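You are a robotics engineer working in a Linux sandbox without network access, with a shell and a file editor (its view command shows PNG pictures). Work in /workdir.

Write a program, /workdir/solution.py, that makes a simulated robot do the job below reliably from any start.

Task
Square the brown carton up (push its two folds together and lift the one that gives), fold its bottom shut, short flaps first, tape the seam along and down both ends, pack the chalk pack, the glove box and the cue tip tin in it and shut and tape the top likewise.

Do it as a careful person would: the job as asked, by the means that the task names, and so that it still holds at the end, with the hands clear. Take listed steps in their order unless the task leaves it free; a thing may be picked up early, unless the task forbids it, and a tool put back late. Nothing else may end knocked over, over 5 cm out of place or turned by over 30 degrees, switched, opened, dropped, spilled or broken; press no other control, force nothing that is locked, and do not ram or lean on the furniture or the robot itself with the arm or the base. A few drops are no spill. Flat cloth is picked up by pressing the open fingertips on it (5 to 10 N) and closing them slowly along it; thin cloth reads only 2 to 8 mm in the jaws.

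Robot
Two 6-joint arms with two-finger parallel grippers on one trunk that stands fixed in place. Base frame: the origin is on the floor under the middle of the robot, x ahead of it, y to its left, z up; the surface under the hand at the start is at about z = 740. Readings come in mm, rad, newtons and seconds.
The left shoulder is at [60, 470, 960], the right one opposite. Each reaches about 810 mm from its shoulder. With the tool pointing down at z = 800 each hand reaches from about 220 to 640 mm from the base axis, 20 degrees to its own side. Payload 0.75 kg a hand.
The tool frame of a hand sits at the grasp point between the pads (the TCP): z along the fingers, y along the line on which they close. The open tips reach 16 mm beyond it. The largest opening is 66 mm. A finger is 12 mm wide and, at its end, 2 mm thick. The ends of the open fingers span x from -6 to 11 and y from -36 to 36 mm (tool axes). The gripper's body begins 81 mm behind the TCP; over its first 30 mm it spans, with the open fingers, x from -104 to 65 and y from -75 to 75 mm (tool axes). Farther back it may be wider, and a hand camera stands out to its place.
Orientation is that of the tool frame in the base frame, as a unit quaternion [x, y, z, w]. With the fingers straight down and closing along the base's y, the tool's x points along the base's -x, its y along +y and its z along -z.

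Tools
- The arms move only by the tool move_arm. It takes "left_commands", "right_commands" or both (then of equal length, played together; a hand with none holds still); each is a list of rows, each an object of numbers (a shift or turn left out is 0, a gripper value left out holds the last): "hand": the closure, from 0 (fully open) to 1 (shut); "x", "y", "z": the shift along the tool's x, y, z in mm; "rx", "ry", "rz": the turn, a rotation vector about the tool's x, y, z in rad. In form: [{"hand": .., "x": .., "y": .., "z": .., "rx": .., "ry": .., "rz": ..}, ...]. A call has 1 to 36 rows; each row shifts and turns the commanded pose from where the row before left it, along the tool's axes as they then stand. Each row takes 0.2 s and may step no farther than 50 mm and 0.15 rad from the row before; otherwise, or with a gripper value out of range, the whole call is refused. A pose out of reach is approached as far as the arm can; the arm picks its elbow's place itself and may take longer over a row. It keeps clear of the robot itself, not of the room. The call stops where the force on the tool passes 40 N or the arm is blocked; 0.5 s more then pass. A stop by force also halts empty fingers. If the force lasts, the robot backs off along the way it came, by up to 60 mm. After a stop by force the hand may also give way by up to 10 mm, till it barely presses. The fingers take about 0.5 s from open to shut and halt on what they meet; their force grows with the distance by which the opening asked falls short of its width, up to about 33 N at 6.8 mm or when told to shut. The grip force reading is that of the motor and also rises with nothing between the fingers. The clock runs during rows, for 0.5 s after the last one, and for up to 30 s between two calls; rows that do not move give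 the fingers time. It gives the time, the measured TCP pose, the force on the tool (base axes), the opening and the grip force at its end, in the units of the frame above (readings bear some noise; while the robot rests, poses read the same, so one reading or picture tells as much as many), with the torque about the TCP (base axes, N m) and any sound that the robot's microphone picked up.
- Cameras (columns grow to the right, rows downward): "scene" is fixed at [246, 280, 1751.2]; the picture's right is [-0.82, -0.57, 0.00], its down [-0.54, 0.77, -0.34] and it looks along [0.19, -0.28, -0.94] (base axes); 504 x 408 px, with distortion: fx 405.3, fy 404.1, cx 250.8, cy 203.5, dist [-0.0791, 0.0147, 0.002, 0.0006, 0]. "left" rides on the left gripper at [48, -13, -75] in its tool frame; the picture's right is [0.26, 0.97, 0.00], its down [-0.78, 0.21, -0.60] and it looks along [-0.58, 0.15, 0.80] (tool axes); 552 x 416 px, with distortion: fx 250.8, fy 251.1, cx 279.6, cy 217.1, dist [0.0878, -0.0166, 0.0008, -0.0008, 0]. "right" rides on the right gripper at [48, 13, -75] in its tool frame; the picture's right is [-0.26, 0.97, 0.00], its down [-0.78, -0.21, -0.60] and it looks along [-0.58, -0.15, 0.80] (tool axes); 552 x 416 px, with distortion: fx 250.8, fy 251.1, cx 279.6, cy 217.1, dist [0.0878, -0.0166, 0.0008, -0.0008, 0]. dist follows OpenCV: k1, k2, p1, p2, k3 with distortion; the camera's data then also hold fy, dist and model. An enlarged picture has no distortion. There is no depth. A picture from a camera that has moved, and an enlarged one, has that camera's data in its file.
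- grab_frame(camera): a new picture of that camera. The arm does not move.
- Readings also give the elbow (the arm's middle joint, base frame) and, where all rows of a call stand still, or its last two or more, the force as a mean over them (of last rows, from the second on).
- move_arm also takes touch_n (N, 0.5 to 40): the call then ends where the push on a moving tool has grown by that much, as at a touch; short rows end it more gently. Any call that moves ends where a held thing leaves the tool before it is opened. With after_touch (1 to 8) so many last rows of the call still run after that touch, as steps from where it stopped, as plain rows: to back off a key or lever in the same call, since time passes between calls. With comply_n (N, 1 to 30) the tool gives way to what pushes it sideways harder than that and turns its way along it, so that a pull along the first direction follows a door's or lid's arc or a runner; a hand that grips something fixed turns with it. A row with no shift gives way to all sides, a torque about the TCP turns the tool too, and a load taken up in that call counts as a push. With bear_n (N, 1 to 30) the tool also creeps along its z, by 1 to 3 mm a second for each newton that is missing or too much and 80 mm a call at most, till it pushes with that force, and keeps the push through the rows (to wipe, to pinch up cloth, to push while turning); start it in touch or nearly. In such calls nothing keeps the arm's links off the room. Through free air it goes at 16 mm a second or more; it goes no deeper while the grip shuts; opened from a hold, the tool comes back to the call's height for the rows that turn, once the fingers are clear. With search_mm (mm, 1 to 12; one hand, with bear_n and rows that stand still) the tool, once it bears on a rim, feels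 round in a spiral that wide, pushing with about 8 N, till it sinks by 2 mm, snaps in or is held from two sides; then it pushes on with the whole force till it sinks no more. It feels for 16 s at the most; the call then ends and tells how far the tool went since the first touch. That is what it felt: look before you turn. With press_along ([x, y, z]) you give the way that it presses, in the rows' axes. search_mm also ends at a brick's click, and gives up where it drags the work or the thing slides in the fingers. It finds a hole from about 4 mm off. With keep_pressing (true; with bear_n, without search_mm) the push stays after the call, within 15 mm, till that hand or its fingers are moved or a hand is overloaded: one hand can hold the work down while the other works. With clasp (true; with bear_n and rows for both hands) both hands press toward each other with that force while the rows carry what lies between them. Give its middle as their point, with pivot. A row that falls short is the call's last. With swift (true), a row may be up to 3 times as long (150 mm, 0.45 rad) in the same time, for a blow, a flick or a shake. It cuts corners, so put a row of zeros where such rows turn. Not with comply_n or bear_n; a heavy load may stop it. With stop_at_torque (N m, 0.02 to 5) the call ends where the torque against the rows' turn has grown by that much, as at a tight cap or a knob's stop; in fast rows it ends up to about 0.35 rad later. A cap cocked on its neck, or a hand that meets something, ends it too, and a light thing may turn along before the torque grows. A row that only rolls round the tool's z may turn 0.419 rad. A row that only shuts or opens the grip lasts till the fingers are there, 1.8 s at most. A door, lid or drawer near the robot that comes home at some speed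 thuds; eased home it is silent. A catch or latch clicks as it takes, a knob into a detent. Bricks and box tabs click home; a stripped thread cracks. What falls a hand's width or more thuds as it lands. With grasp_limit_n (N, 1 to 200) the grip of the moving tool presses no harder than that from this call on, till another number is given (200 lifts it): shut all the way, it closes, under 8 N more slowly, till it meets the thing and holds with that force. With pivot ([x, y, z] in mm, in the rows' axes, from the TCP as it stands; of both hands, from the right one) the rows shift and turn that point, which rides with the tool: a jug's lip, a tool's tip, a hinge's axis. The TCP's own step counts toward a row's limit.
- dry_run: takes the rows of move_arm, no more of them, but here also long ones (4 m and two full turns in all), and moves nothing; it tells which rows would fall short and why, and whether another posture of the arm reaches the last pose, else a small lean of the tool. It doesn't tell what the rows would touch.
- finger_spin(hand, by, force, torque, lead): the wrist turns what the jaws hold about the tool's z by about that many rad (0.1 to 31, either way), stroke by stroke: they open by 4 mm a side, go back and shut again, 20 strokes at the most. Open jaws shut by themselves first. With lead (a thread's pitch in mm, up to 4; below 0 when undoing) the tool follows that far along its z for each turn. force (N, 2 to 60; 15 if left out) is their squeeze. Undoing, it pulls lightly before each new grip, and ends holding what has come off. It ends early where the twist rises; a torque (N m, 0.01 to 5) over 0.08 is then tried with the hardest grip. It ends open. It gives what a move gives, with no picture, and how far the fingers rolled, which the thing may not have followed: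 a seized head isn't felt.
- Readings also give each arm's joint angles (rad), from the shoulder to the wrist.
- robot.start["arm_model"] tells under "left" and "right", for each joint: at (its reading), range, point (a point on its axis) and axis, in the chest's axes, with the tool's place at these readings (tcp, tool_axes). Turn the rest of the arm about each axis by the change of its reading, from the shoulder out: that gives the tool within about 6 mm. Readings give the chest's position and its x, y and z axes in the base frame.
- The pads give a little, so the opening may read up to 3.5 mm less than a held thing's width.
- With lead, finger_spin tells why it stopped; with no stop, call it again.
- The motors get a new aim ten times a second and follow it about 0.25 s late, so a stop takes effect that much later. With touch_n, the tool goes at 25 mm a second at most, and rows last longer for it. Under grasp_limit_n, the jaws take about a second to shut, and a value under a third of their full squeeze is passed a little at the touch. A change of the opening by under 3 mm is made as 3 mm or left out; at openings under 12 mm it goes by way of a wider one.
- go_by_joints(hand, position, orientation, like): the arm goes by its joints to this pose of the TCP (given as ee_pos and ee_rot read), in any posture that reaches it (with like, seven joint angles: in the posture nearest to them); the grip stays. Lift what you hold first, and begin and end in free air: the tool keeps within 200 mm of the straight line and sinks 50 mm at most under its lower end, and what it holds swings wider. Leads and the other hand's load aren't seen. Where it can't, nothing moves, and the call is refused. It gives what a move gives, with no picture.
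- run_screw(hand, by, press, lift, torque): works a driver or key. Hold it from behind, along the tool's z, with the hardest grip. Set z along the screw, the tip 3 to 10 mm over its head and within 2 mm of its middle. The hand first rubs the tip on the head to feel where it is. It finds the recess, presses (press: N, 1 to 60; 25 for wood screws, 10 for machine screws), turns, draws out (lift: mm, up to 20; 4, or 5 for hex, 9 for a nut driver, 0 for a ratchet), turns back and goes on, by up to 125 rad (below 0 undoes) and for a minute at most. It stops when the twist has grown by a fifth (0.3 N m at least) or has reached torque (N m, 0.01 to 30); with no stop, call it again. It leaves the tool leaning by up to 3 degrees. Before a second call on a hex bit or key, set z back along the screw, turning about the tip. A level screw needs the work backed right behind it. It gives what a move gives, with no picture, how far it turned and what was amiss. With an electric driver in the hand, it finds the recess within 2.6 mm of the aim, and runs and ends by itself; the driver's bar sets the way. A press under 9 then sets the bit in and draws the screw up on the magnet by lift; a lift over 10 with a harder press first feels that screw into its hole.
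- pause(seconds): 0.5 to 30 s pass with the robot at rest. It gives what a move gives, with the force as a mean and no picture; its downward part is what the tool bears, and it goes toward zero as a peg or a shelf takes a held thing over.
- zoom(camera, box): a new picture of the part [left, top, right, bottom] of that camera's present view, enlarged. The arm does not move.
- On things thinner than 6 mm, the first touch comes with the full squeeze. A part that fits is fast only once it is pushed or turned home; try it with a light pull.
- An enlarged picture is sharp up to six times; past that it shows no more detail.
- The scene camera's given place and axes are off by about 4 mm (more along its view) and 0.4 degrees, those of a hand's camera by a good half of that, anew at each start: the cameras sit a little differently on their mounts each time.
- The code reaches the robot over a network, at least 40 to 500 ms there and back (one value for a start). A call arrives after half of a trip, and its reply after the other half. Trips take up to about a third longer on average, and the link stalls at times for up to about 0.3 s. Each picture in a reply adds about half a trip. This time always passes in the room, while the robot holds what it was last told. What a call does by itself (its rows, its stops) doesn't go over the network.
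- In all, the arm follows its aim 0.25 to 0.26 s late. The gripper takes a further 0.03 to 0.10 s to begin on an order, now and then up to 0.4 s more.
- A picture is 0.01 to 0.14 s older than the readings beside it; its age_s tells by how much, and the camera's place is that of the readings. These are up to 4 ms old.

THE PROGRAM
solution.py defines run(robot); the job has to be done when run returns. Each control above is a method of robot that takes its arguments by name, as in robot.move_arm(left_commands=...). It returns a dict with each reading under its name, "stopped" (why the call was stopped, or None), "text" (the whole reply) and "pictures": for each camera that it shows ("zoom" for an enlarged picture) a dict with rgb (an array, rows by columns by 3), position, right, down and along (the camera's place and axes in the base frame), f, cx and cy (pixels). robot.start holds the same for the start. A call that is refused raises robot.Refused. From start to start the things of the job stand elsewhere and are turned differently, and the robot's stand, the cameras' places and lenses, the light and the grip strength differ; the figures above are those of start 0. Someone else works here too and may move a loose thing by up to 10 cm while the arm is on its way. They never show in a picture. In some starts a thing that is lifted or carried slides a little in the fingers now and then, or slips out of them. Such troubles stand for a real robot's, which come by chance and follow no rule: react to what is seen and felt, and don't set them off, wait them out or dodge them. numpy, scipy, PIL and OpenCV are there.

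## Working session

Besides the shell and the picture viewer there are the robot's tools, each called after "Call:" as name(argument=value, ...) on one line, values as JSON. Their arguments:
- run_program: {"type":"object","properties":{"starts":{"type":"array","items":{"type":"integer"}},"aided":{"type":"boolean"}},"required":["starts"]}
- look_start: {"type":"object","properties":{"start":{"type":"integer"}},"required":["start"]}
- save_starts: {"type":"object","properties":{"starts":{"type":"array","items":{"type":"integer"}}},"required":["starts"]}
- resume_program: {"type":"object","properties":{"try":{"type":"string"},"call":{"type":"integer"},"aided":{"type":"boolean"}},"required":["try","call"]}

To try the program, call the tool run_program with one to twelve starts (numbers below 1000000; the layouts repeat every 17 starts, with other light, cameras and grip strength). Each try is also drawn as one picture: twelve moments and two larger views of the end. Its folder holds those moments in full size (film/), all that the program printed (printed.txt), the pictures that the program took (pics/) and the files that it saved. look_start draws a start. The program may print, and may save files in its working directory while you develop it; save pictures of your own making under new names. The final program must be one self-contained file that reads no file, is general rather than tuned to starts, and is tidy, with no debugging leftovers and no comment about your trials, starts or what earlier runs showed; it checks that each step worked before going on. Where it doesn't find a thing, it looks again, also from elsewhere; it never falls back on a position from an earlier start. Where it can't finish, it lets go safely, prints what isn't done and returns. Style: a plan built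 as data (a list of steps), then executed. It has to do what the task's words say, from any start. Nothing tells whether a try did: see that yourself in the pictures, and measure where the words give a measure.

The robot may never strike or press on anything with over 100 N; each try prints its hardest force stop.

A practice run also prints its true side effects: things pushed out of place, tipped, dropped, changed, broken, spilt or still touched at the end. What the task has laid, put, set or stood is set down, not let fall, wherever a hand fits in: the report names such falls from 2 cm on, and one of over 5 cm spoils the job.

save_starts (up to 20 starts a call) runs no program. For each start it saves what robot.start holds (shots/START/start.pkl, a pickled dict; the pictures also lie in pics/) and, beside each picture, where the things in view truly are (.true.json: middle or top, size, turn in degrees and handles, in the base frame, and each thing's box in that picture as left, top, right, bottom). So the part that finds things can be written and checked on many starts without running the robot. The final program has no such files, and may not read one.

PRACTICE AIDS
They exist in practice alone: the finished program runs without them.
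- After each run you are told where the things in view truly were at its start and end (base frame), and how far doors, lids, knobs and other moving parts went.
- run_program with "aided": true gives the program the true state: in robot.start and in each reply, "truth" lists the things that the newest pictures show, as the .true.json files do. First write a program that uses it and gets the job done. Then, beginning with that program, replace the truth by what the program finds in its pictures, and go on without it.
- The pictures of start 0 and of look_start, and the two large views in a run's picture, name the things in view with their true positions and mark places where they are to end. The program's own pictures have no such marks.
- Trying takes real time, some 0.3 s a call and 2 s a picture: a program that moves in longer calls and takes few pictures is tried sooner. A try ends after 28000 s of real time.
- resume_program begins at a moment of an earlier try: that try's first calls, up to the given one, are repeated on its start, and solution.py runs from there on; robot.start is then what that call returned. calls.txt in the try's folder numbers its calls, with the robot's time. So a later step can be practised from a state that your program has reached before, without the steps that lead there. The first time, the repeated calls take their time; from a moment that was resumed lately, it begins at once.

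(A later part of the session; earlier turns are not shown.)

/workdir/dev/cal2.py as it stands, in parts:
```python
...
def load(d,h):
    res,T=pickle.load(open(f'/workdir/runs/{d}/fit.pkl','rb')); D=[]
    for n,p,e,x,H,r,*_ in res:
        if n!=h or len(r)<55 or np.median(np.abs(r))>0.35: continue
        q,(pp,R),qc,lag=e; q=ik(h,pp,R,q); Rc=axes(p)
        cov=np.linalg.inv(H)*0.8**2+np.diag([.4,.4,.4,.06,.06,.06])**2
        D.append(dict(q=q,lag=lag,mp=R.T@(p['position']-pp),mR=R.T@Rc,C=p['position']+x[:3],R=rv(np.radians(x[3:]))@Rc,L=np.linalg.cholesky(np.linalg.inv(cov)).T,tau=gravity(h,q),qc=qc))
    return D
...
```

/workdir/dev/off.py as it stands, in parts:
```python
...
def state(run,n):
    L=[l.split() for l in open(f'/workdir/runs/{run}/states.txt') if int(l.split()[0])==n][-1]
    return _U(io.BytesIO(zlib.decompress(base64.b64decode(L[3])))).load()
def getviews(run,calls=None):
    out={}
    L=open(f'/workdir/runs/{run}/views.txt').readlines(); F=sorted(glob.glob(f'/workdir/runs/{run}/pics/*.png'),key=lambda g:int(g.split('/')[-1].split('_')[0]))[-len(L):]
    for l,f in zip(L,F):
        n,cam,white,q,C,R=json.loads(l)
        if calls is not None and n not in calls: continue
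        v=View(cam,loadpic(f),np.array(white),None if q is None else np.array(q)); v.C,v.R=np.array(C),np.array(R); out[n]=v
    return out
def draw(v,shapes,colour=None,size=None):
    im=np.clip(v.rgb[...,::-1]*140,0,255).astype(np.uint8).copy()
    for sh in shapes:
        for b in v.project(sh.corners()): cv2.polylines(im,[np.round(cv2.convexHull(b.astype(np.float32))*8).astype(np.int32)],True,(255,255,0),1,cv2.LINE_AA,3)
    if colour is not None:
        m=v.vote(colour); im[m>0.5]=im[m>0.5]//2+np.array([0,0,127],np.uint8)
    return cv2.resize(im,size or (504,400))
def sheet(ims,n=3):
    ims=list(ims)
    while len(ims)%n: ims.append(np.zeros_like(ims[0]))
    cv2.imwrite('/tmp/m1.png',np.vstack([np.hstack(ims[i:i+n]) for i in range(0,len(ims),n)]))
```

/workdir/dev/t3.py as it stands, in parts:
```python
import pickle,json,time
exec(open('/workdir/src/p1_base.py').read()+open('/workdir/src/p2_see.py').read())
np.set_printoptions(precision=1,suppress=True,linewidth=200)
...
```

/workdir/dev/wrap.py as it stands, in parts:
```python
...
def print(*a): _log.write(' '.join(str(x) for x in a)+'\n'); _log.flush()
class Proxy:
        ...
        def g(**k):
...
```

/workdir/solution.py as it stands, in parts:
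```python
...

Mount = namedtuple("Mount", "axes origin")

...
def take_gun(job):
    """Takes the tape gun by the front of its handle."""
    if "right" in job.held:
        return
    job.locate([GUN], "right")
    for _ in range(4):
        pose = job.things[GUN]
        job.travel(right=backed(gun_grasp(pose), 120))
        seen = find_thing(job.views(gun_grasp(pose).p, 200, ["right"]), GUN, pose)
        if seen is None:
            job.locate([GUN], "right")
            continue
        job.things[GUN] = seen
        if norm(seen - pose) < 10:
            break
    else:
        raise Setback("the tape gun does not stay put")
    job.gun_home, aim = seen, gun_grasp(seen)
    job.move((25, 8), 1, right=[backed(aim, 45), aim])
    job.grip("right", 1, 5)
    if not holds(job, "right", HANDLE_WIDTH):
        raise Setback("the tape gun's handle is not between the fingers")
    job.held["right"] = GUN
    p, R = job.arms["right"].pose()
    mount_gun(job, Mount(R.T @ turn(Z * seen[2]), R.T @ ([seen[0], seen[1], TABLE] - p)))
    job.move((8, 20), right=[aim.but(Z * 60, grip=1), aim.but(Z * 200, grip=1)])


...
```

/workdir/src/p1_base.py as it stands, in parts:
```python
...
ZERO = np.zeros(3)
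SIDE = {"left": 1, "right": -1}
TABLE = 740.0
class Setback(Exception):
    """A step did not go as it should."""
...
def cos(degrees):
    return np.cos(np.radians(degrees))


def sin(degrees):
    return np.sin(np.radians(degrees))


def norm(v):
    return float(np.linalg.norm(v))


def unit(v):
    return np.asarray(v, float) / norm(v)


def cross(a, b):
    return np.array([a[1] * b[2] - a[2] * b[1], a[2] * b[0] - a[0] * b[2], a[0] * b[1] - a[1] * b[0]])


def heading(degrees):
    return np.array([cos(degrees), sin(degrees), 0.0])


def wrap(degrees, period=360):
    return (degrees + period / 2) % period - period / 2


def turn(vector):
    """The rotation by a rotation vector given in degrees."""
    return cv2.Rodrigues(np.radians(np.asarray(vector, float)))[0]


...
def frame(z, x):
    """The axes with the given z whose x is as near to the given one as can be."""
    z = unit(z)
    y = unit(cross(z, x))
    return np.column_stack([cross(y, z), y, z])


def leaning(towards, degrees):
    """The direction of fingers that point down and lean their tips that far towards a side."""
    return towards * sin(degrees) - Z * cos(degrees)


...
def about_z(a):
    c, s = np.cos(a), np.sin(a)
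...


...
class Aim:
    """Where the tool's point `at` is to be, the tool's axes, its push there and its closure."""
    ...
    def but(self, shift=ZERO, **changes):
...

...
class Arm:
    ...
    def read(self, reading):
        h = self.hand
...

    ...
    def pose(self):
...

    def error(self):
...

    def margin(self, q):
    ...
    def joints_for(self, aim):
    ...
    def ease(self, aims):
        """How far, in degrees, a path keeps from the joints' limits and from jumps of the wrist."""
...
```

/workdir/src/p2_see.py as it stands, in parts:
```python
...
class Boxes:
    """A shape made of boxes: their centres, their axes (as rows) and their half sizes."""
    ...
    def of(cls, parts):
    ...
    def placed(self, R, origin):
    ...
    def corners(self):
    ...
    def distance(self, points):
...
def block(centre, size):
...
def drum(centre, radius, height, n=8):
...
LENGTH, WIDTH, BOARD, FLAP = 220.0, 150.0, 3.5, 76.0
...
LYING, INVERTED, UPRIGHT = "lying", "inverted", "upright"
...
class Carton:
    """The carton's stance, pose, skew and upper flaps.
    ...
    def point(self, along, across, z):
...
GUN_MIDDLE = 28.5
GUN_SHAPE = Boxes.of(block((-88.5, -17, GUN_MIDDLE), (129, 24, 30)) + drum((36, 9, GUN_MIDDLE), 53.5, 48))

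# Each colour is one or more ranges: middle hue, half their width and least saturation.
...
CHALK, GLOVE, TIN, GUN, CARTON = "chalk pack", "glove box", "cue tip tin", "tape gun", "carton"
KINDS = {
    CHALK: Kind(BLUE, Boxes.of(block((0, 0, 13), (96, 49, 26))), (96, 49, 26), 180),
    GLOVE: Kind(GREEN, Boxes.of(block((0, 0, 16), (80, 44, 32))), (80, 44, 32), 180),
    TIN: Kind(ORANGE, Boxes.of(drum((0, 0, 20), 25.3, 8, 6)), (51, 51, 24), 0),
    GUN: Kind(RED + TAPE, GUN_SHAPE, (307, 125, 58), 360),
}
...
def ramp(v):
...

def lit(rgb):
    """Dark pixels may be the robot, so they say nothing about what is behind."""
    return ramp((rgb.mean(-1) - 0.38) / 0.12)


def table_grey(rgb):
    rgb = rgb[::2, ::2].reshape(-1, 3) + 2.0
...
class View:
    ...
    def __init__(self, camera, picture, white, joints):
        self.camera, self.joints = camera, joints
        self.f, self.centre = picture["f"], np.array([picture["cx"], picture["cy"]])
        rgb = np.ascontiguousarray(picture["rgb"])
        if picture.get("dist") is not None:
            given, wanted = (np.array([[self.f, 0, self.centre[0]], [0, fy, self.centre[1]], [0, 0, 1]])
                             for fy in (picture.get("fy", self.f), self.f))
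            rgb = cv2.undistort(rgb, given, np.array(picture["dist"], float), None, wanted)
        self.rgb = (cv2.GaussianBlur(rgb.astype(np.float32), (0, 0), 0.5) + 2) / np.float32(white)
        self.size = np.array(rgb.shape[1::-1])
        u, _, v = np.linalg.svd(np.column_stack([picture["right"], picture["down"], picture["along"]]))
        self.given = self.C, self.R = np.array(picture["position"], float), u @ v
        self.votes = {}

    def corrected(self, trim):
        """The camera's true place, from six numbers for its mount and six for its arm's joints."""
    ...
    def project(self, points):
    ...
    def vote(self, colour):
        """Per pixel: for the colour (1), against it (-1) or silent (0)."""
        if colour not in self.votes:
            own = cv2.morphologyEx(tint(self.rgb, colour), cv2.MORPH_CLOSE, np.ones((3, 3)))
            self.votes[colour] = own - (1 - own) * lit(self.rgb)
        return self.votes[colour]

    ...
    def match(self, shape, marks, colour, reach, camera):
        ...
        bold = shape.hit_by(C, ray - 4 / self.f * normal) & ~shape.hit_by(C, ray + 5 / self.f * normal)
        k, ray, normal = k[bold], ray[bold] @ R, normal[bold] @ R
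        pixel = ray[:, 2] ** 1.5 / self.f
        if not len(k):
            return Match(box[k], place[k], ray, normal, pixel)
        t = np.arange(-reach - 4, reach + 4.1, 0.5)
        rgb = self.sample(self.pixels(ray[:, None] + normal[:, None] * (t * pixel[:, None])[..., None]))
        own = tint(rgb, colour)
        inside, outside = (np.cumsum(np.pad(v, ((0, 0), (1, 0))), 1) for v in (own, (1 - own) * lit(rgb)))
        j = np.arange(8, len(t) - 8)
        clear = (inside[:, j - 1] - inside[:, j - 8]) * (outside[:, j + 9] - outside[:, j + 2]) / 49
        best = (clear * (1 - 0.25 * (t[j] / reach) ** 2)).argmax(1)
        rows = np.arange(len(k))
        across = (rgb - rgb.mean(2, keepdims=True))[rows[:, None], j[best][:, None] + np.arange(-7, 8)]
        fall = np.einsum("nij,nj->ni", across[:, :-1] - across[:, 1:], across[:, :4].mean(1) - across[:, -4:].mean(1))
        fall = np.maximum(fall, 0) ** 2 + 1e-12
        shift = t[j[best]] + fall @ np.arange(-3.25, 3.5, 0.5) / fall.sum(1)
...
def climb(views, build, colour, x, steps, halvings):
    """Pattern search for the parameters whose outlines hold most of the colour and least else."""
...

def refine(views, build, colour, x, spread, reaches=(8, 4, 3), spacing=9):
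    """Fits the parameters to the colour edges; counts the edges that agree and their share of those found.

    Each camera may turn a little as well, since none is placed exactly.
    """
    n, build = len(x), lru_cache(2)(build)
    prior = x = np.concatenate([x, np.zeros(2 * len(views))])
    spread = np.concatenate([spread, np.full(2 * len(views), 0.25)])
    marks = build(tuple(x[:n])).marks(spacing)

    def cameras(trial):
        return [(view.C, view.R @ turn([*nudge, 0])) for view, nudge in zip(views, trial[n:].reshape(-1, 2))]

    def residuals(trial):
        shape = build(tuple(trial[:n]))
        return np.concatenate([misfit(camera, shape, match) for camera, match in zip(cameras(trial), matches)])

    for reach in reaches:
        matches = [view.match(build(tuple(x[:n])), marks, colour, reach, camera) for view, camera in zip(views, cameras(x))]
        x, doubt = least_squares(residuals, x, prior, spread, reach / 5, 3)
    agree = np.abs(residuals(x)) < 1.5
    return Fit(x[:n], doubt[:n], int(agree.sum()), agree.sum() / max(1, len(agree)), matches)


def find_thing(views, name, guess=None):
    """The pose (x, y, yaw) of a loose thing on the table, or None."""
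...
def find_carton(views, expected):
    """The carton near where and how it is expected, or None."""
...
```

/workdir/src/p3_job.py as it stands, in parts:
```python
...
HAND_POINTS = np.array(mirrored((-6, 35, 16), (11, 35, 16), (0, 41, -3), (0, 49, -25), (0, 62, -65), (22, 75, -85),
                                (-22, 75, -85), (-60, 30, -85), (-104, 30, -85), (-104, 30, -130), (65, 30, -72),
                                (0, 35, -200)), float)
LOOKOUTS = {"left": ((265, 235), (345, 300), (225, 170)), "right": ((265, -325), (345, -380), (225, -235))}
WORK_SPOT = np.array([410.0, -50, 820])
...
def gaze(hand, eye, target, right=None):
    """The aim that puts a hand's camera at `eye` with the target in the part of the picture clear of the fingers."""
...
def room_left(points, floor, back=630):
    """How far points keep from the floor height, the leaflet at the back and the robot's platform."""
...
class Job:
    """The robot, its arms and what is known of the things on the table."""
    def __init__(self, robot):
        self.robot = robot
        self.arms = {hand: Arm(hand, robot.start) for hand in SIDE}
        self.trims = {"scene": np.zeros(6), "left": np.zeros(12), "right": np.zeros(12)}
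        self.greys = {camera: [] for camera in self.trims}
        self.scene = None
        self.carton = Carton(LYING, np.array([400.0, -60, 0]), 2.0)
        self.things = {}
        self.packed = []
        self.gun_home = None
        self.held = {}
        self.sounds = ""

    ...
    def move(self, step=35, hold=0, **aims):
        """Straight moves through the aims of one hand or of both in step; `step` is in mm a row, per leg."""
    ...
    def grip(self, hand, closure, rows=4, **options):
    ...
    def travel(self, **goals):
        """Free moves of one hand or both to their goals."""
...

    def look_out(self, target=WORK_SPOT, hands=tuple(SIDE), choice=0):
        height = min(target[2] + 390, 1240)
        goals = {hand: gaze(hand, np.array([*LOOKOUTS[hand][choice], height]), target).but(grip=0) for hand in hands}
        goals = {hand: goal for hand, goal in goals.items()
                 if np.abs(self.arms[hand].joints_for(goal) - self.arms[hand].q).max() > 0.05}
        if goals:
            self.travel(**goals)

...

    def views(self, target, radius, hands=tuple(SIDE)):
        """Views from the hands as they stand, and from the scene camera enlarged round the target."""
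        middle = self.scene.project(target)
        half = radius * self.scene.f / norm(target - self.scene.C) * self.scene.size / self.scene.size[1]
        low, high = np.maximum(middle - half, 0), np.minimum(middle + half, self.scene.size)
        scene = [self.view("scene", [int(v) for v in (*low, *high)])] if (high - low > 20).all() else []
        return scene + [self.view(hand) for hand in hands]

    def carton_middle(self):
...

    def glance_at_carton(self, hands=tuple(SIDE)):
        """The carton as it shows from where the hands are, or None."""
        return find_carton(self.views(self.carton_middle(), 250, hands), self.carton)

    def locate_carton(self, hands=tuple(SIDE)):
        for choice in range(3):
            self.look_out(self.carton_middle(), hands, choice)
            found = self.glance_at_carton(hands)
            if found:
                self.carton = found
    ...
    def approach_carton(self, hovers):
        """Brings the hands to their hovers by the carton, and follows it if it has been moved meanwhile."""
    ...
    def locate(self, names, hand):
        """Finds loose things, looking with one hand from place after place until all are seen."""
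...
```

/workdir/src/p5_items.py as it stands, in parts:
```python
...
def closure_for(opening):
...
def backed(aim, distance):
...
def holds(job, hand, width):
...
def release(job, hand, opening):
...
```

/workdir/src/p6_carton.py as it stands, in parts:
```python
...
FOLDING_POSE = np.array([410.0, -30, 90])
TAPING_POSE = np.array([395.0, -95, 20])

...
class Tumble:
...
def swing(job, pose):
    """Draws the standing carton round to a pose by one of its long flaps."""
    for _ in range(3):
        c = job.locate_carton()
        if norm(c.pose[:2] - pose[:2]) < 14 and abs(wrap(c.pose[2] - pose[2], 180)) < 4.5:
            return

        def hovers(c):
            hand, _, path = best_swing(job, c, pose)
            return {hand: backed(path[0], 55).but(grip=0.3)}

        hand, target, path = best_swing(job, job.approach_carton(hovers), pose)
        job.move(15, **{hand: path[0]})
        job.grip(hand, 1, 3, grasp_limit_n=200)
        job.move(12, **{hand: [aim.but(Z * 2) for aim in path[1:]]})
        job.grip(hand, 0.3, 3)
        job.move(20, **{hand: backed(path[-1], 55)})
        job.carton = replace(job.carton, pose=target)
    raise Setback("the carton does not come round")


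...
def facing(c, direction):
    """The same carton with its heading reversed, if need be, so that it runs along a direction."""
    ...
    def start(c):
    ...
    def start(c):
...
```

View /tmp/m1.png

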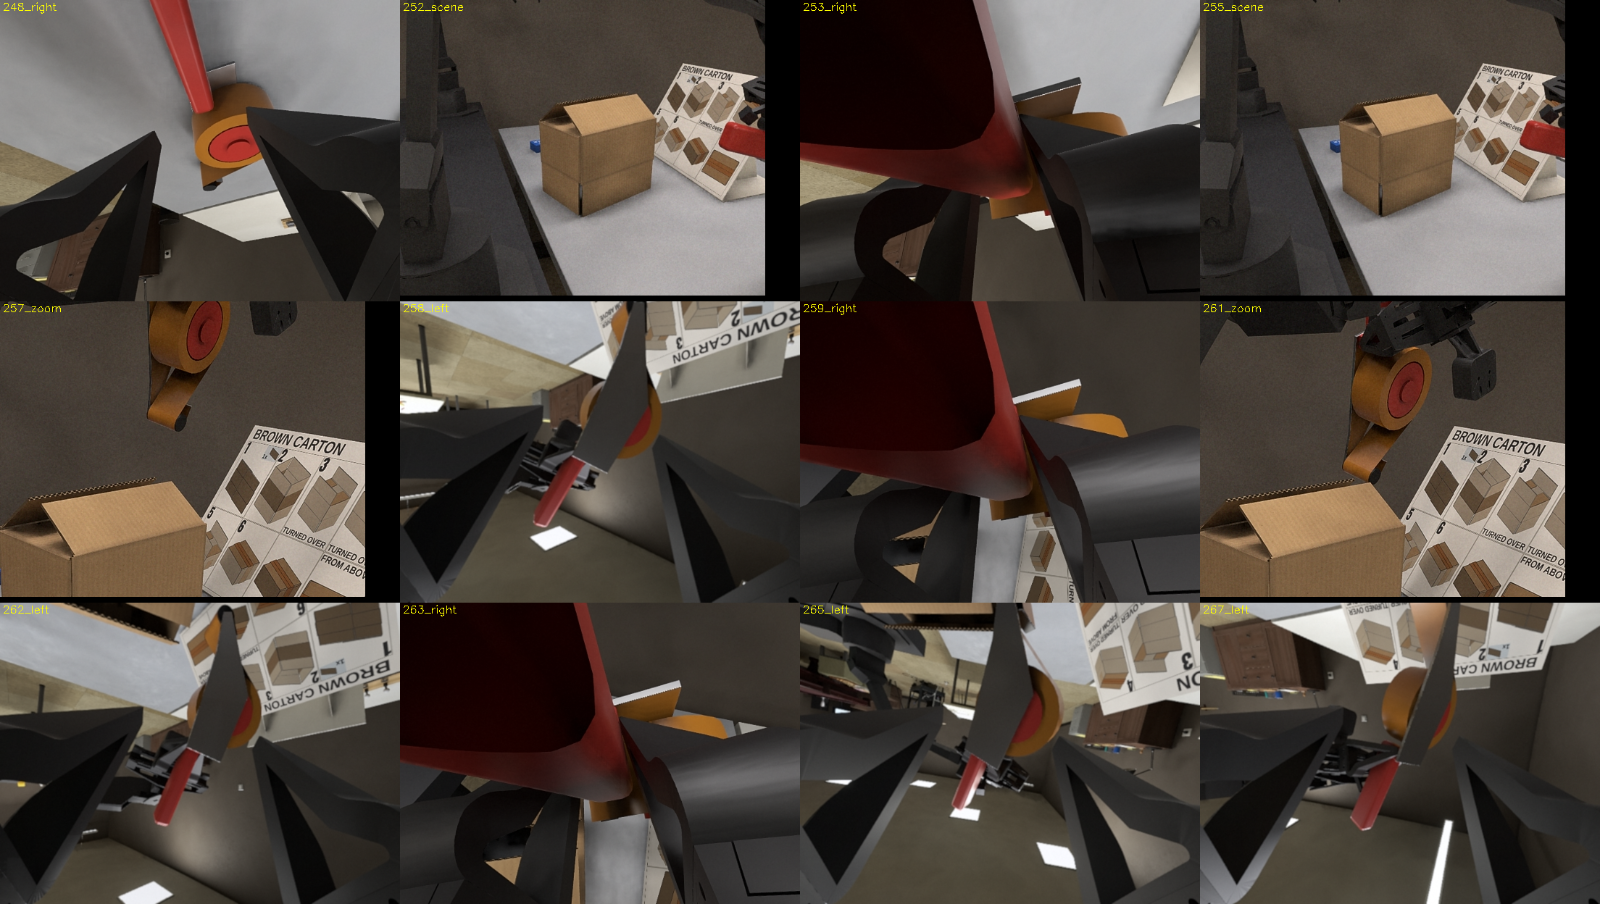

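```bash
cd /workdir; cat > dev/t14.py <<'EOF'
exec(open('dev/off.py').read())
V=getviews('038_start14'); print({n:v.camera for n,v in V.items()})
job=state('038_start14',8); p,R=job.arms['right'].pose()
dl,sw,c=38.6,0.2,np.array([-31.6,20.3,11])
G=np.array([[-cos(dl),0,sin(dl)],[0,1,0],[-sin(dl),0,-cos(dl)]]).T@turn(Z*sw); o=c-G@[0,0,28.5]
def slab(a,b,th,z,h):
    a,b=np.array([*a,z],float),np.array([*b,z],float); d=unit(b-a); return [((a+b)/2,[d,cross(Z,d),Z],[norm(b-a)/2,th/2,h/2])]
sh=Boxes.of(block((-88.5,-17,28.5),(129,24,30))+drum((36,9,28.5),53.5,48)+slab((83.8,34.1),(131.4,-56.6),1,28.5,48)+drum((142,-51,28.5),12,48,4)).placed(R@G,p+R@o)
ks=sorted(V)[-6:]
ims=[]
for n in ks:
    v=V[n]
    if v.camera=='right': continue
    im=draw(v,[],size=tuple(v.size*2)); 
    for b in v.project(sh.corners())*2+0.5: cv2.polylines(im,[np.round(cv2.convexHull(b.astype(np.float32))*8).astype(np.int32)],True,(255,255,0),1,cv2.LINE_AA,3)
    m=np.clip(v.project(p+R@c)*2,[200,330],v.size*2-[200,330]).astype(int); ims.append(im[m[1]-330:m[1]+330,m[0]-200:m[0]+200])
sheet(ims,4)
EOF
python3 dev/t14.py
```

```text
{207: 'scene', 209: 'scene', 210: 'right', 212: 'scene', 213: 'right', 217: 'scene', 218: 'right', 220: 'scene', 222: 'scene', 223: 'left', 224: 'right', 226: 'scene', 227: 'left', 228: 'right', 230: 'left', 232: 'left'}
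```

View /tmp/m1.png

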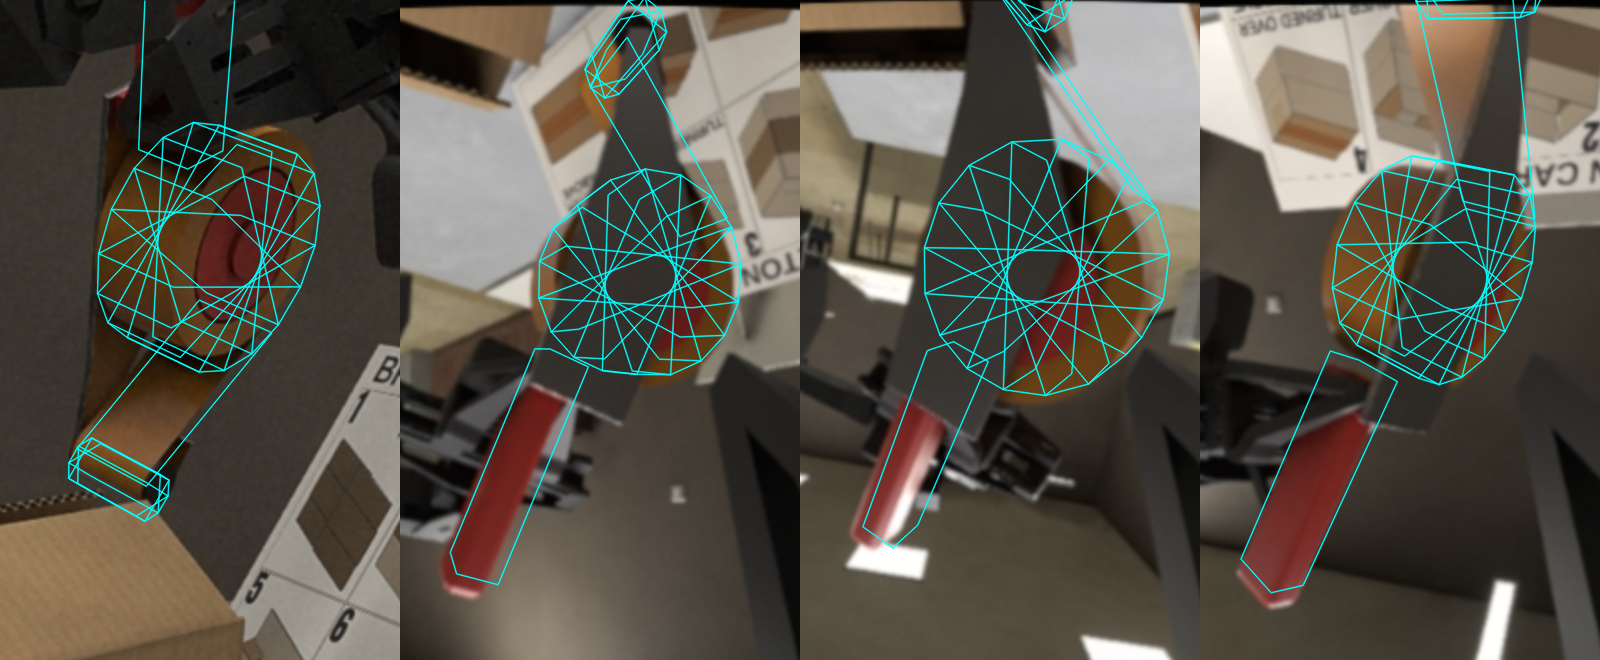

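```bash
cd /workdir; python3 - <<'EOF'
s=open('src/p2_see.py').read()
s=s.replace('''def lit(rgb):
    """Dark pixels may be the robot, so they say nothing about what is behind."""
    return ramp((rgb.mean(-1) - 0.38) / 0.12)


''','')
s=s.replace('''        self.votes = {}

''','''        self.dusk = 0.38
        self.votes = {}

    def lit(self, rgb):
        """Pixels darker than `dusk` may be the robot, so they say nothing about what is behind."""
        return ramp((rgb.mean(-1) - self.dusk) / 0.12)

''')
s=s.replace('* lit(self.rgb)','* self.lit(self.rgb)').replace('* lit(rgb)','* self.lit(rgb)')
s=s.replace('''GUN_SHAPE = Boxes.of(block((-88.5, -17, GUN_MIDDLE), (129, 24, 30)) + drum((36, 9, GUN_MIDDLE), 53.5, 48))
''','''GUN_PARTS = block((-88.5, -17, GUN_MIDDLE), (129, 24, 30)) + drum((36, 9, GUN_MIDDLE), 53.5, 48)
TAPE_SPAN = [((108.0, -12, GUN_MIDDLE), about_z(np.radians(62.3)), (53, 0.5, 24))]
GUN_SHAPE = Boxes.of(GUN_PARTS)
''')
open('src/p2_see.py','w').write(s)

s=open('src/p3_job.py').read()
s=s.replace('''        self.gun_home = None
''','''        self.gun_home = self.mount = None
''')
s=s.replace('''    def look_out(self, target=WORK_SPOT, hands=tuple(SIDE), choice=0):
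        height = min(target[2] + 390, 1240)
        goals = {hand: gaze(hand, np.array([*LOOKOUTS[hand][choice], height]), target).but(grip=0) for hand in hands}
''','''    def free_hands(self):
        return [hand for hand in SIDE if hand not in self.held]

    def look_out(self, target=WORK_SPOT, choice=0):
        height = min(target[2] + 390, 1240)
        goals = {hand: gaze(hand, np.array([*LOOKOUTS[hand][choice], height]), target).but(grip=0) for hand in self.free_hands()}
''')
s=s.replace('''    def views(self, target, radius, hands=tuple(SIDE)):''','''    def views(self, target, radius, hands):''')
s=s.replace('''    def glance_at_carton(self, hands=tuple(SIDE)):
        """The carton as it shows from where the hands are, or None."""
        return find_carton(self.views(self.carton_middle(), 250, hands), self.carton)

    def locate_carton(self, hands=tuple(SIDE)):
        for choice in range(3):
            self.look_out(self.carton_middle(), hands, choice)
            found = self.glance_at_carton(hands)
''','''    def glance_at_carton(self):
        """The carton as it shows from where the hands are, or None."""
        return find_carton(self.views(self.carton_middle(), 250, self.free_hands()), self.carton)

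    def locate_carton(self):
        for choice in range(3):
            self.look_out(self.carton_middle(), choice)
            found = self.glance_at_carton()
''')
open('src/p3_job.py','w').write(s)
EOF
cat > src/p7_tape.py <<'EOF'


# ---------------------------------------------------------------- the tape gun

HANDLE = np.array([-38.0, -17, GUN_MIDDLE - 2])
ROLLER = np.array([142.0, -51, GUN_MIDDLE])
HANDLE_WIDTH = 24

Mount = namedtuple("Mount", "axes origin")


def gun_grasp(pose):
    ahead = heading(pose[2])
    place = turn(Z * pose[2]) @ HANDLE + [pose[0], pose[1], TABLE]
    return Aim(place, frame(leaning(ahead, 8), -ahead), grip=closure_for(50))


def mount_gun(job, mount):
    """Notes how the gun sits in the right hand's tool frame."""
    arm = job.arms["right"]
    job.held["right"], job.mount = GUN, mount
    arm.weight, arm.weight_at = 4.0, mount.origin + mount.axes @ [10, -5, GUN_MIDDLE]
    arm.carried = np.array([[-153, -17, 28], [154, -51, 4], [154, -51, 53], [36, 63, 4], [36, 63, 53], [90, 9, 4]]) \
        @ mount.axes.T + mount.origin


def slipped(mount, droop, slide):
    """The mount after the gun has turned and slid between the pads."""
    turning = turn(-Y * droop).T
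    return Mount(turning @ mount.axes, turning @ mount.origin + turning @ mount.axes @ slide)


def holding_gun(job, roller, ahead, lean, push=ZERO):
    """The aim that has the roller there, rolling against `ahead` with the handle leaning that way."""
    down, right = leaning(ahead, lean), cross(ahead, Z)
    axes = np.column_stack([down, cross(right, down), right])
    return Aim(roller, axes @ job.mount.axes.T, push, 1, job.mount.origin + job.mount.axes @ ROLLER)


def take_gun(job):
    """Takes the tape gun by the front of its handle."""
    if "right" in job.held:
        return
    for _ in range(4):
        job.locate([GUN], "right")
        pose = job.things[GUN]
        aim = gun_grasp(pose)
        job.travel(right=backed(aim, 130))
        seen = find_thing(job.views(aim.p, 200, ["right"]), GUN, pose)
        if seen is not None and norm(seen - pose) < 13:
            break
    else:
        raise Setback("the tape gun does not stay put")
    job.gun_home = pose if job.gun_home is None else job.gun_home
    job.move((25, 8), 1, right=[backed(aim, 45), aim])
    job.grip("right", 1, 5, grasp_limit_n=200)
    if not holds(job, "right", HANDLE_WIDTH):
        raise Setback("the tape gun's handle is not between the fingers")
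    p, R = job.arms["right"].pose()
    mount_gun(job, slipped(Mount(R.T @ turn(Z * pose[2]), R.T @ ([pose[0], pose[1], TABLE] - p)), 20, ZERO))
    job.move((8, 20), right=[aim.but(Z * 90, grip=1), aim.but(Z * 220, grip=1)])


def measure_gun(job):
    """Shows the gun to the left camera to learn how it has settled in the grip."""
    shape, colour = Boxes.of(GUN_PARTS + TAPE_SPAN), KINDS[GUN].colour
    for way in (-50, -65, -35):
        ahead, roller = heading(way), np.array([470.0, -240, 1000])
        middle = roller + Z * 130
        job.travel(right=holding_gun(job, roller, ahead, 0), left=gaze("left", middle - ahead * 330 + Z * 20, middle).but(grip=0))
        if not holds(job, "right", HANDLE_WIDTH):
            raise Setback("the tape gun has slipped out of the hand")
        p, R = job.arms["right"].pose()
        views = job.views(middle, 220, ["left"])
        for view in views:
            view.dusk = -1

        def build(x):
            mount = slipped(job.mount, x[0], np.array(x[1:]))
            return shape.placed(R @ mount.axes, p + R @ mount.origin)

        x, _ = climb(views, build, colour, np.zeros(4), (8, 4, 0, 0), 4)
        fit = refine(views, build, colour, x, (10, 6, 1.5, 2.5), spacing=6, nudge=0.8)
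        if fit.edges >= 40 and fit.share > 0.6 and fit.doubt[0] < 1.2:
            mount_gun(job, slipped(job.mount, fit.x[0], fit.x[1:]))
            return
    raise Setback("the tape gun is not to be seen in the hand")


def return_gun(job):
    """Lays the tape gun down where it was taken."""
    if "right" not in job.held:
        return
    home = job.gun_home
    axes = turn(Z * home[2])
    aim = Aim(axes @ HANDLE + [home[0], home[1], TABLE], axes @ job.mount.axes.T, grip=1,
              at=job.mount.origin + job.mount.axes @ HANDLE)
    job.travel(right=aim.but(Z * 130))
    job.move((20, 6), right=[aim.but(Z * 50), aim.but(Z * 4)])
    job.arms["right"].weight = 0.0
    job.move(3, 2, right=aim.but(-Z * 2))
    release(job, "right", 50)
    job.move((10, 25), right=[backed(aim.but(grip=None), 40), backed(aim.but(grip=None), 120)])
    job.locate([GUN], "right")
    if norm(job.things[GUN][:2] - home[:2]) > 25 or abs(wrap(job.things[GUN][2] - home[2])) > 15:
        raise Setback("the tape gun is not back in its place")
    job.gun_home = None


# ---------------------------------------------------------------- taping

# The roller's way: along the seam, over the shut flaps, the handle's lean, and the push along and down.
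UP_THE_FAR_END = ((148, 30, 28, 0, 0), (146, -20, 20, 0, 0), (142, -54, 12, 0, 0), (126, -54, 12, 0, 0), (125.5, -54, 12, -7, 0),
                  (125.5, -28, 19, -7, 0), (125.5, -8, 24, -6, 0), (124, 6, 26, -2, -1), (116, 17, 28, 0, -1), (104, 15, 29, 0, 0),
                  (99, 12, 30, -1, 9), (55, 12, 35, -1, 10))
ALONG_THE_SEAM = ((-70, 12, 51, -1, 10),)
DOWN_THE_NEAR_END = ((-102, 12, 55, -1, 10), (-112, 11, 56, 0, 5), (-122, 6, 56, 0, 1), (-126, -5, 56, 2, 0),
                     (-125.5, -14, 56, 7, 0), (-125.5, -66, 56, 7, 0))
CUTTING = ((-125.5, -62, 45, 5, 0), (-131, -60, 30, 4, 0))
CLEAR_OF_THE_END = ((-145, -52, 32, 0, 0), (-155, -20, 34, 0, 0), (-155, 60, 34, 0, 0))


def roller_aims(job, c, way):
    ahead = c.axes[0]
    return [holding_gun(job, c.point(along, 0, c.crease + BOARD / 2 + height), ahead, lean, ahead * forth - Z * down)
            for along, height, lean, forth, down in way]


def straddle(c, height, down=0.0, forth=0.0):
    """The open left fingers, one on each long flap."""
    way = heading(c.pose[2] - 36)
    return Aim(c.point(-28, 0, c.crease + BOARD / 2 + height), frame(leaning(way, 45), way), c.axes[0] * forth - Z * down, 0,
               np.array([-5, 0, 16.0]))


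def steadier(c, height, down=0.0, forth=0.0):
    """The shut left fingers, on the seam behind the gun."""
    way = heading(c.pose[2] - 110)
    return Aim(c.point(55, 0, c.crease + BOARD / 2 + height), frame(leaning(way, 28), way), c.axes[0] * forth - Z * down, 1,
               np.array([-5, 0, 16.0]))


def lay_tape(job):
    """Shuts the long flaps with the left hand and runs the gun up the far end, along the seam and down the near end."""
    job.carton = facing(job.carton, X)
    c = job.approach_carton(lambda c: {"left": straddle(c, 85), "right": roller_aims(job, c, [(160, 70, 28, 0, 0)])[0]})
    job.move((15, 7), left=[straddle(c, 50), straddle(c, 20, 9), straddle(c, 0, 18)])
    if job.arms["left"].error()[2] > 8:
        raise Setback("the long flaps do not shut")
    job.carton = replace(c, flaps=(90, 90, 90, 90))
    job.sounds = ""
    way = roller_aims(job, c, UP_THE_FAR_END)
    job.move((20, 15, 12, 5), right=way[:4])
    job.move(6, left=[straddle(c, 0, 18, -0.7 * aim.push @ c.axes[0]) for aim in way[4:]], right=way[4:])
    aside = straddle(c, 110).but(c.axes[1] * 130)
    job.move((8, 15, 30), left=[straddle(c, 0), straddle(c, 40), aside])
    job.move(8, right=roller_aims(job, c, ALONG_THE_SEAM))
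    job.move((30, 15, 6), left=[steadier(c, 90).but(c.axes[1] * 90), steadier(c, 15), steadier(c, 0), steadier(c, 0, 20)])
    way = roller_aims(job, c, DOWN_THE_NEAR_END + CUTTING)
    job.move(6, left=[steadier(c, 0, 20, -0.7 * aim.push @ c.axes[0]) for aim in way], right=way)
    job.move((6, 12, 20), left=steadier(c, 0, 20), right=roller_aims(job, c, CLEAR_OF_THE_END))
    job.move((8, 25), left=[steadier(c, 0), steadier(c, 90).but(c.axes[1] * 60)])
EOF
python3 - <<'EOF'
s=open('/workdir/src/p2_see.py').read()
s=s.replace("def refine(views, build, colour, x, spread, reaches=(8, 4, 3), spacing=9):","def refine(views, build, colour, x, spread, reaches=(8, 4, 3), spacing=9, nudge=0.25):")
s=s.replace("np.full(2 * len(views), 0.25)","np.full(2 * len(views), nudge)").replace("turn([*nudge, 0])) for view, nudge in","turn([*angles, 0])) for view, angles in")
open('/workdir/src/p2_see.py','w').write(s)
EOF
cat > dev/t13.py <<'EOF'
exec(open('dev/off.py').read())
st=pickle.load(open('shots/0/start.pkl','rb'))
class R: start=st
job=Job(R); A=job.arms; pose=np.array([500,-480,10.]); a=gun_grasp(pose)
m0=Mount(a.R.T@turn(Z*pose[2]),a.R.T@([*pose[:2],TABLE]-a.p))
for dr in (5,20,30):
  mount_gun(job,slipped(m0,dr,ZERO)); m=job.mount; print('droop',np.degrees(np.arctan2(m.axes[2,0],-m.axes[0,0])),m.origin+m.axes@ROLLER)
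  for way in (-50,-65,-35):
    ahead, roller = heading(way), np.array([470.0, -240, 1000]); middle = roller + Z * 130
    print('  show',way,[round(A[h].margin(A[h].joints_for(v))) for h,v in (('right',holding_gun(job,roller,ahead,0)),('left',gaze("left", middle - ahead * 330 + Z * 20, middle)))])
  for stance in (INVERTED,UPRIGHT):
   for d in ((0,0,0),(12,0,4),(0,-12,-4),(0,12,4),(-12,0,-4)):
    c=Carton(stance,TAPING_POSE+d); P=roller_aims(job,c,((160,70,28,0,0),)+UP_THE_FAR_END+ALONG_THE_SEAM+DOWN_THE_NEAR_END+CUTTING+CLEAR_OF_THE_END)
    print('  ',stance,d,round(A['right'].ease(P)),np.argmin([A['right'].margin(A['right'].joints_for(p)) for p in P]),round(min(room_left(p.tcp+np.vstack([HAND_POINTS,A['right'].carried])@p.R.T,TABLE) for p in P)),
      round(A['left'].ease([straddle(c,85),straddle(c,0),straddle(c,40),straddle(c,110).but(c.axes[1]*130),steadier(c,90).but(c.axes[1]*90),steadier(c,0)])))
EOF
python3 dev/t13.py
```

```text
droop 13.0 [-175.84  -34.     38.54]
  show -50 [18, 24]
  show -65 [-2, 18]
  show -35 [39, 38]
   inverted (0, 0, 0) 17 3 52 -4
   inverted (12, 0, 4) -5 3 63 -11
   inverted (0, -12, -4) 16 19 51 -302
   inverted (0, 12, 4) -11 3 55 -302
   inverted (-12, 0, -4) 16 19 39 -302
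   upright (0, 0, 0) 15 3 -11 -3
   upright (12, 0, 4) 4 3 -11 -299
   upright (0, -12, -4) 14 18 -11 -299
   upright (0, 12, 4) 7 3 -11 -299
   upright (-12, 0, -4) 14 18 -11 -298
droop 28.0 [-159.87  -34.     82.74]
  show -50 [31, 24]
  show -65 [-5, 18]
  show -35 [46, 38]
   inverted (0, 0, 0) 13 3 52 -4
   inverted (12, 0, 4) -2 3 67 -11
   inverted (0, -12, -4) 14 19 51 -302
   inverted (0, 12, 4) -11 3 55 -302
   inverted (-12, 0, -4) 12 16 39 -302
   upright (0, 0, 0) 11 19 2 -3
   upright (12, 0, 4) 8 3 2 -299
   upright (0, -12, -4) 10 19 2 -299
   upright (0, 12, 4) 13 19 2 -299
   upright (-12, 0, -4) 11 19 1 -298
droop 37.99999999999999 [-143.07  -34.    109.24]
  show -50 [24, 24]
  show -65 [-5, 18]
  show -35 [44, 38]
   inverted (0, 0, 0) 6 17 52 -4
   inverted (12, 0, 4) -11 0 67 -11
   inverted (0, -12, -4) -1 17 51 -302
   inverted (0, 12, 4) -11 3 55 -302
   inverted (-12, 0, -4) -3 15 39 -302
   upright (0, 0, 0) 10 19 10 -3
   upright (12, 0, 4) 7 3 10 -299
   upright (0, -12, -4) -3 19 10 -299
   upright (0, 12, 4) 10 19 10 -299
   upright (-12, 0, -4) -3 15 10 -298
```

```bash
cd /workdir; sed -i 's/(-102, 12, 55, -1, 10), (-112, 11, 56, 0, 5), (-122, 6, 56, 0, 1), (-126, -5, 56, 2, 0)/(-102, 12, 51, -1, 10), (-112, 11, 52, 0, 5), (-122, 6, 52, 0, 1), (-126, -5, 53, 2, 0)/; s/(-125.5, -14, 56, 7, 0), (-125.5, -66, 56, 7, 0)/(-125.5, -14, 53, 7, 0), (-125.5, -62, 52, 7, 0)/; s/ALONG_THE_SEAM = ((-70, 12, 51/ALONG_THE_SEAM = ((-70, 12, 49/; s/(-125.5, -62, 45, 5, 0), (-131, -60, 30, 4, 0)/(-125.5, -60, 44, 5, 0), (-131, -58, 30, 4, 0)/; s/(142, -54, 12, 0, 0), (126, -54, 12, 0, 0), (125.5, -54, 12, -7, 0)/(136, -52, 13, 0, 0), (126, -52, 13, 0, 0), (125.5, -52, 13, -7, 0)/; s/(148, 30, 28, 0, 0), (146, -20, 20, 0, 0)/(142, 30, 30, 0, 0), (140, -20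, 22, 0, 0)/; s/(160, 70, 28, 0, 0)/(142, 70, 34, 0, 0)/' src/p7_tape.py
cat > dev/t13.py <<'EOF'
exec(open('dev/off.py').read())
st=pickle.load(open('shots/0/start.pkl','rb'))
class R: start=st
job=Job(R); A=job.arms; pose=np.array([500,-480,10.]); a=gun_grasp(pose)
m0=Mount(a.R.T@turn(Z*pose[2]),a.R.T@([*pose[:2],TABLE]-a.p))
D=((8,0,3),(0,-8,-3),(0,8,3),(-8,0,-3),(0,-8,3))
def st_(c,h,d,l,s): way=heading(c.pose[2]+d); return Aim(c.point(s,0,c.crease+h),frame(leaning(way,l),way),at=np.array([-5,0,16.]))
def mg(h,P): return round(min(A[h].margin(A[h].joints_for(p)) for p in P))
for stance in (INVERTED,UPRIGHT):
 for tp in ((395,-95,20),(385,-95,20),(385,-85,18),(380,-80,20),(375,-85,22),(390,-85,16),(400,-85,20)):
  o=[]; C=[Carton(stance,np.array(tp,float)+d) for d in D]
  for dr in (8,20,28):
    mount_gun(job,slipped(m0,dr,ZERO)); PP=[roller_aims(job,c,((142,70,34,0,0),)+UP_THE_FAR_END+ALONG_THE_SEAM+DOWN_THE_NEAR_END+CUTTING+CLEAR_OF_THE_END) for c in C]
    o.append((min(mg('right',P[:8]) for P in PP),round(min(A['right'].ease(P[8:]) for P in PP)),round(min(room_left(p.tcp+np.vstack([HAND_POINTS,A['right'].carried])@p.R.T,TABLE) for P in PP for p in P))))
  print(stance,tp,o,[min(mg('left',[st_(c,h,d,l,s) for h in (0,70)]) for c in C) for d,l,s in ((-36,45,-28),(-40,45,-20),(-45,45,-20),(-40,50,-20),(-110,28,55),(-90,28,55),(-100,35,55))])
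EOF
python3 dev/t13.py
```

```text
inverted (395, -95, 20) [(9, 19, 43), (6, 18, 43), (1, 1, 43)] [1, 12, 20, 21, -11, -11, -11]
inverted (385, -95, 20) [(17, 17, 34), (15, 15, 34), (12, -3, 34)] [5, 15, 22, 23, -11, -11, -6]
inverted (385, -85, 18) [(19, 19, 34), (16, 9, 34), (13, -1, 34)] [19, 25, 28, 27, -11, -11, 2]
inverted (380, -80, 20) [(16, 19, 34), (13, 12, 34), (9, -3, 34)] [19, 25, 28, 27, -11, -11, 14]
inverted (375, -85, 22) [(16, 18, 33), (13, 17, 33), (10, -2, 33)] [12, 20, 26, 25, -11, -6, 17]
inverted (390, -85, 16) [(21, 19, 37), (18, 6, 37), (14, -3, 37)] [21, 26, 29, 27, -11, -11, -11]
inverted (400, -85, 20) [(-5, 20, 48), (-11, 19, 48), (-11, 1, 48)] [11, 19, 25, 24, -11, -11, -11]
upright (395, -95, 20) [(14, 16, 8), (18, 12, 13), (20, 7, 21)] [13, 16, 18, 17, -11, -5, 14]
upright (385, -95, 20) [(17, 14, 8), (21, 11, 10), (23, 2, 21)] [14, 17, 19, 17, -11, 6, 16]
upright (385, -85, 18) [(17, 16, 8), (22, 11, 10), (23, -307, 21)] [18, 20, 22, 21, -11, 12, 17]
upright (380, -80, 20) [(16, 16, 8), (20, 13, 10), (22, -307, 21)] [18, 20, 23, 21, 2, 11, 20]
upright (375, -85, 22) [(16, 14, 8), (20, 11, 10), (22, 4, 21)] [16, 18, 21, 19, 7, 7, 21]
upright (390, -85, 16) [(18, 16, 8), (22, 6, 10), (24, -5, 21)] [19, 21, 23, 21, -11, 5, 15]
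upright (400, -85, 20) [(10, 18, 8), (15, 15, 18), (15, 8, 21)] [15, 18, 20, 18, -11, 5, 16]
```

```bash
cd /workdir; cat > dev/t15.py <<'EOF'
exec(open('dev/t13.py').read().split('for stance')[0])
mount_gun(job,slipped(m0,20,ZERO)); tp=np.array([383,-87,20.])
full=Boxes.of(GUN_PARTS+TAPE_SPAN+drum((142,-51,28),12,56,4)+block((40,-25,2),(165,60,4)))
def dense(P): 
    return np.vstack([P]+[(P[:,None]*t+P[None]*(1-t)).reshape(-1,3) for t in (.25,.5)])
HP=np.vstack([dense(HAND_POINTS[:12]),dense(HAND_POINTS[10:18]),dense(HAND_POINTS[[10,11,20,21,22,23]])])
def clear(l,r):
    L=l.tcp+HP@l.R.T; g=full.placed(r.R@job.mount.axes,r.tcp+r.R@job.mount.origin); Rr=r.tcp+HP@r.R.T
    return round(g.distance(L)),round(np.linalg.norm(L[:,None]-Rr,axis=2).min())
c=Carton(INVERTED,tp); C=[Carton(INVERTED,tp+d) for d in D]
for s in (55,45,35): print('straddle',s,[clear(st_(c,0,-40,45,sl),roller_aims(job,c,[(s,12,35,0,0)])[0]) for sl in (-22,-32,-42)],[min(mg('left',[st_(c,h,-40,45,sl) for h in (0,85)]) for c in C) for sl in (-22,-32,-42)])
for s in (30,50):
  for d in (-70,-85,-100):
    print(s,d,[(l,min(mg('left',[st_(c,h,d,l,s) for h in (0,70)]) for c in C),clear(st_(c,0,d,l,s),roller_aims(job,c,[(-70,12,49,0,0)])[0]),clear(st_(c,0,d,l,s),roller_aims(job,c,[(-131,-58,28,0,0)])[0])) for l in (35,42)])
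EOF
python3 dev/t15.py
```

```text
straddle 55 [(3, 38), (4, 39), (12, 39)] [17, 16, 15]
straddle 45 [(3, 32), (3, 38), (4, 39)] [17, 16, 15]
straddle 35 [(-3, 28), (3, 32), (3, 38)] [17, 16, 15]
30 -70 [(35, 2, (5, 116), (16, 98)), (42, 4, (1, 120), (17, 97))]
30 -85 [(35, 1, (12, 130), (32, 105)), (42, 3, (10, 134), (34, 108))]
30 -100 [(35, 16, (20, 142), (46, 119)), (42, 28, (25, 149), (50, 126))]
50 -70 [(35, -1, (13, 134), (35, 117)), (42, 0, (12, 136), (34, 116))]
50 -85 [(35, 4, (30, 146), (50, 124)), (42, 6, (29, 150), (51, 127))]
50 -100 [(35, 9, (39, 158), (65, 138)), (42, 26, (43, 165), (69, 144))]
```

```bash
cd /workdir; sed -i 's/(125.5, -8, 24, -6, 0), (124, 6, 26, -2, -1), (116, 17, 28, 0, -1), (104, 15, 29, 0, 0),/(125.5, -8, 24, -6, 0), (124, 6, 26, -2, -1), (116, 17, 27, 0, -1), (104, 15, 26, 0, 0),/; s/(99, 12, 30, -1, 9), (55, 12, 35, -1, 10))/(99, 12, 26, -1, 9), (55, 12, 24, -1, 10))/; s/c.pose\[2\] - 36/c.pose[2] - 40/; s/c.point(-28, 0/c.point(-32, 0/; s/c.pose\[2\] - 110/c.pose[2] - 100/; s/c.point(55, 0/c.point(50, 0/; s/leaning(way, 28), way/leaning(way, 42), way/; s/for way in (-50, -65, -35)/for way in (-45, -30, -55)/' src/p7_tape.py; sed -i 's/TAPING_POSE = np.array(\[395.0, -95, 20\])/TAPING_POSE = np.array([383.0, -87, 20])/; s/< 14 and abs(wrap(c.pose\[2\] - pose\[2\], 180)) < 4.5/< 10 and abs(wrap(c.pose[2] - pose[2], 180)) < 3.5/' src/p6_carton.py
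cat >> dev/t15.py <<'EOF'
print(clear(straddle(c,0),roller_aims(job,c,UP_THE_FAR_END)[-1]),[clear(straddle(c,h).but(c.axes[1]*y),roller_aims(job,c,UP_THE_FAR_END)[-1]) for h,y in ((20,0),(40,0),(20,30),(40,60),(110,130))])
for stance in (INVERTED,UPRIGHT):
  for c in [Carton(stance,tp+d) for d in D]:
    P=roller_aims(job,c,((142,70,34,0,0),)+UP_THE_FAR_END+ALONG_THE_SEAM+DOWN_THE_NEAR_END+CUTTING+CLEAR_OF_THE_END)
    print(round(A['right'].ease(P)),round(A['left'].ease([straddle(c,85),straddle(c,0),straddle(c,40),straddle(c,110).but(c.axes[1]*130),steadier(c,90).but(c.axes[1]*90),steadier(c,0)])),end=' | ')
EOF
python3 dev/t15.py | tail -2
```

```text
(26, 56) [(18, 38), (10, 23), (34, 50), (46, 54), (80, 96)]
13 -297 | 17 -4 | 16 -297 | 14 -4 | 17 -297 | 14 -290 | 12 -4 | 14 -289 | 13 -3 | 12 -290 | 
```

```bash
cd /workdir; cat >> dev/t15.py <<'EOF'
print()
c=Carton(INVERTED,tp)
for p in [straddle(c,85),straddle(c,0),straddle(c,40),straddle(c,110).but(c.axes[1]*130),steadier(c,90).but(c.axes[1]*90),steadier(c,0)]: print(np.degrees(A['left'].joints_for(p)).round())
EOF
python3 dev/t15.py | tail -6
```

```text
[-74.  40.  48.  38.  67. 119.]
[-74.  42.  60.  44.  56. 108.]
[-74.  41.  56.  41.  60. 113.]
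[-75.  11.  90.  43.  57. 108.]
[ -45.   18.   82.  -31.   48. -131.]
[ -49.   40.   64.  -30.   43. -133.]
```

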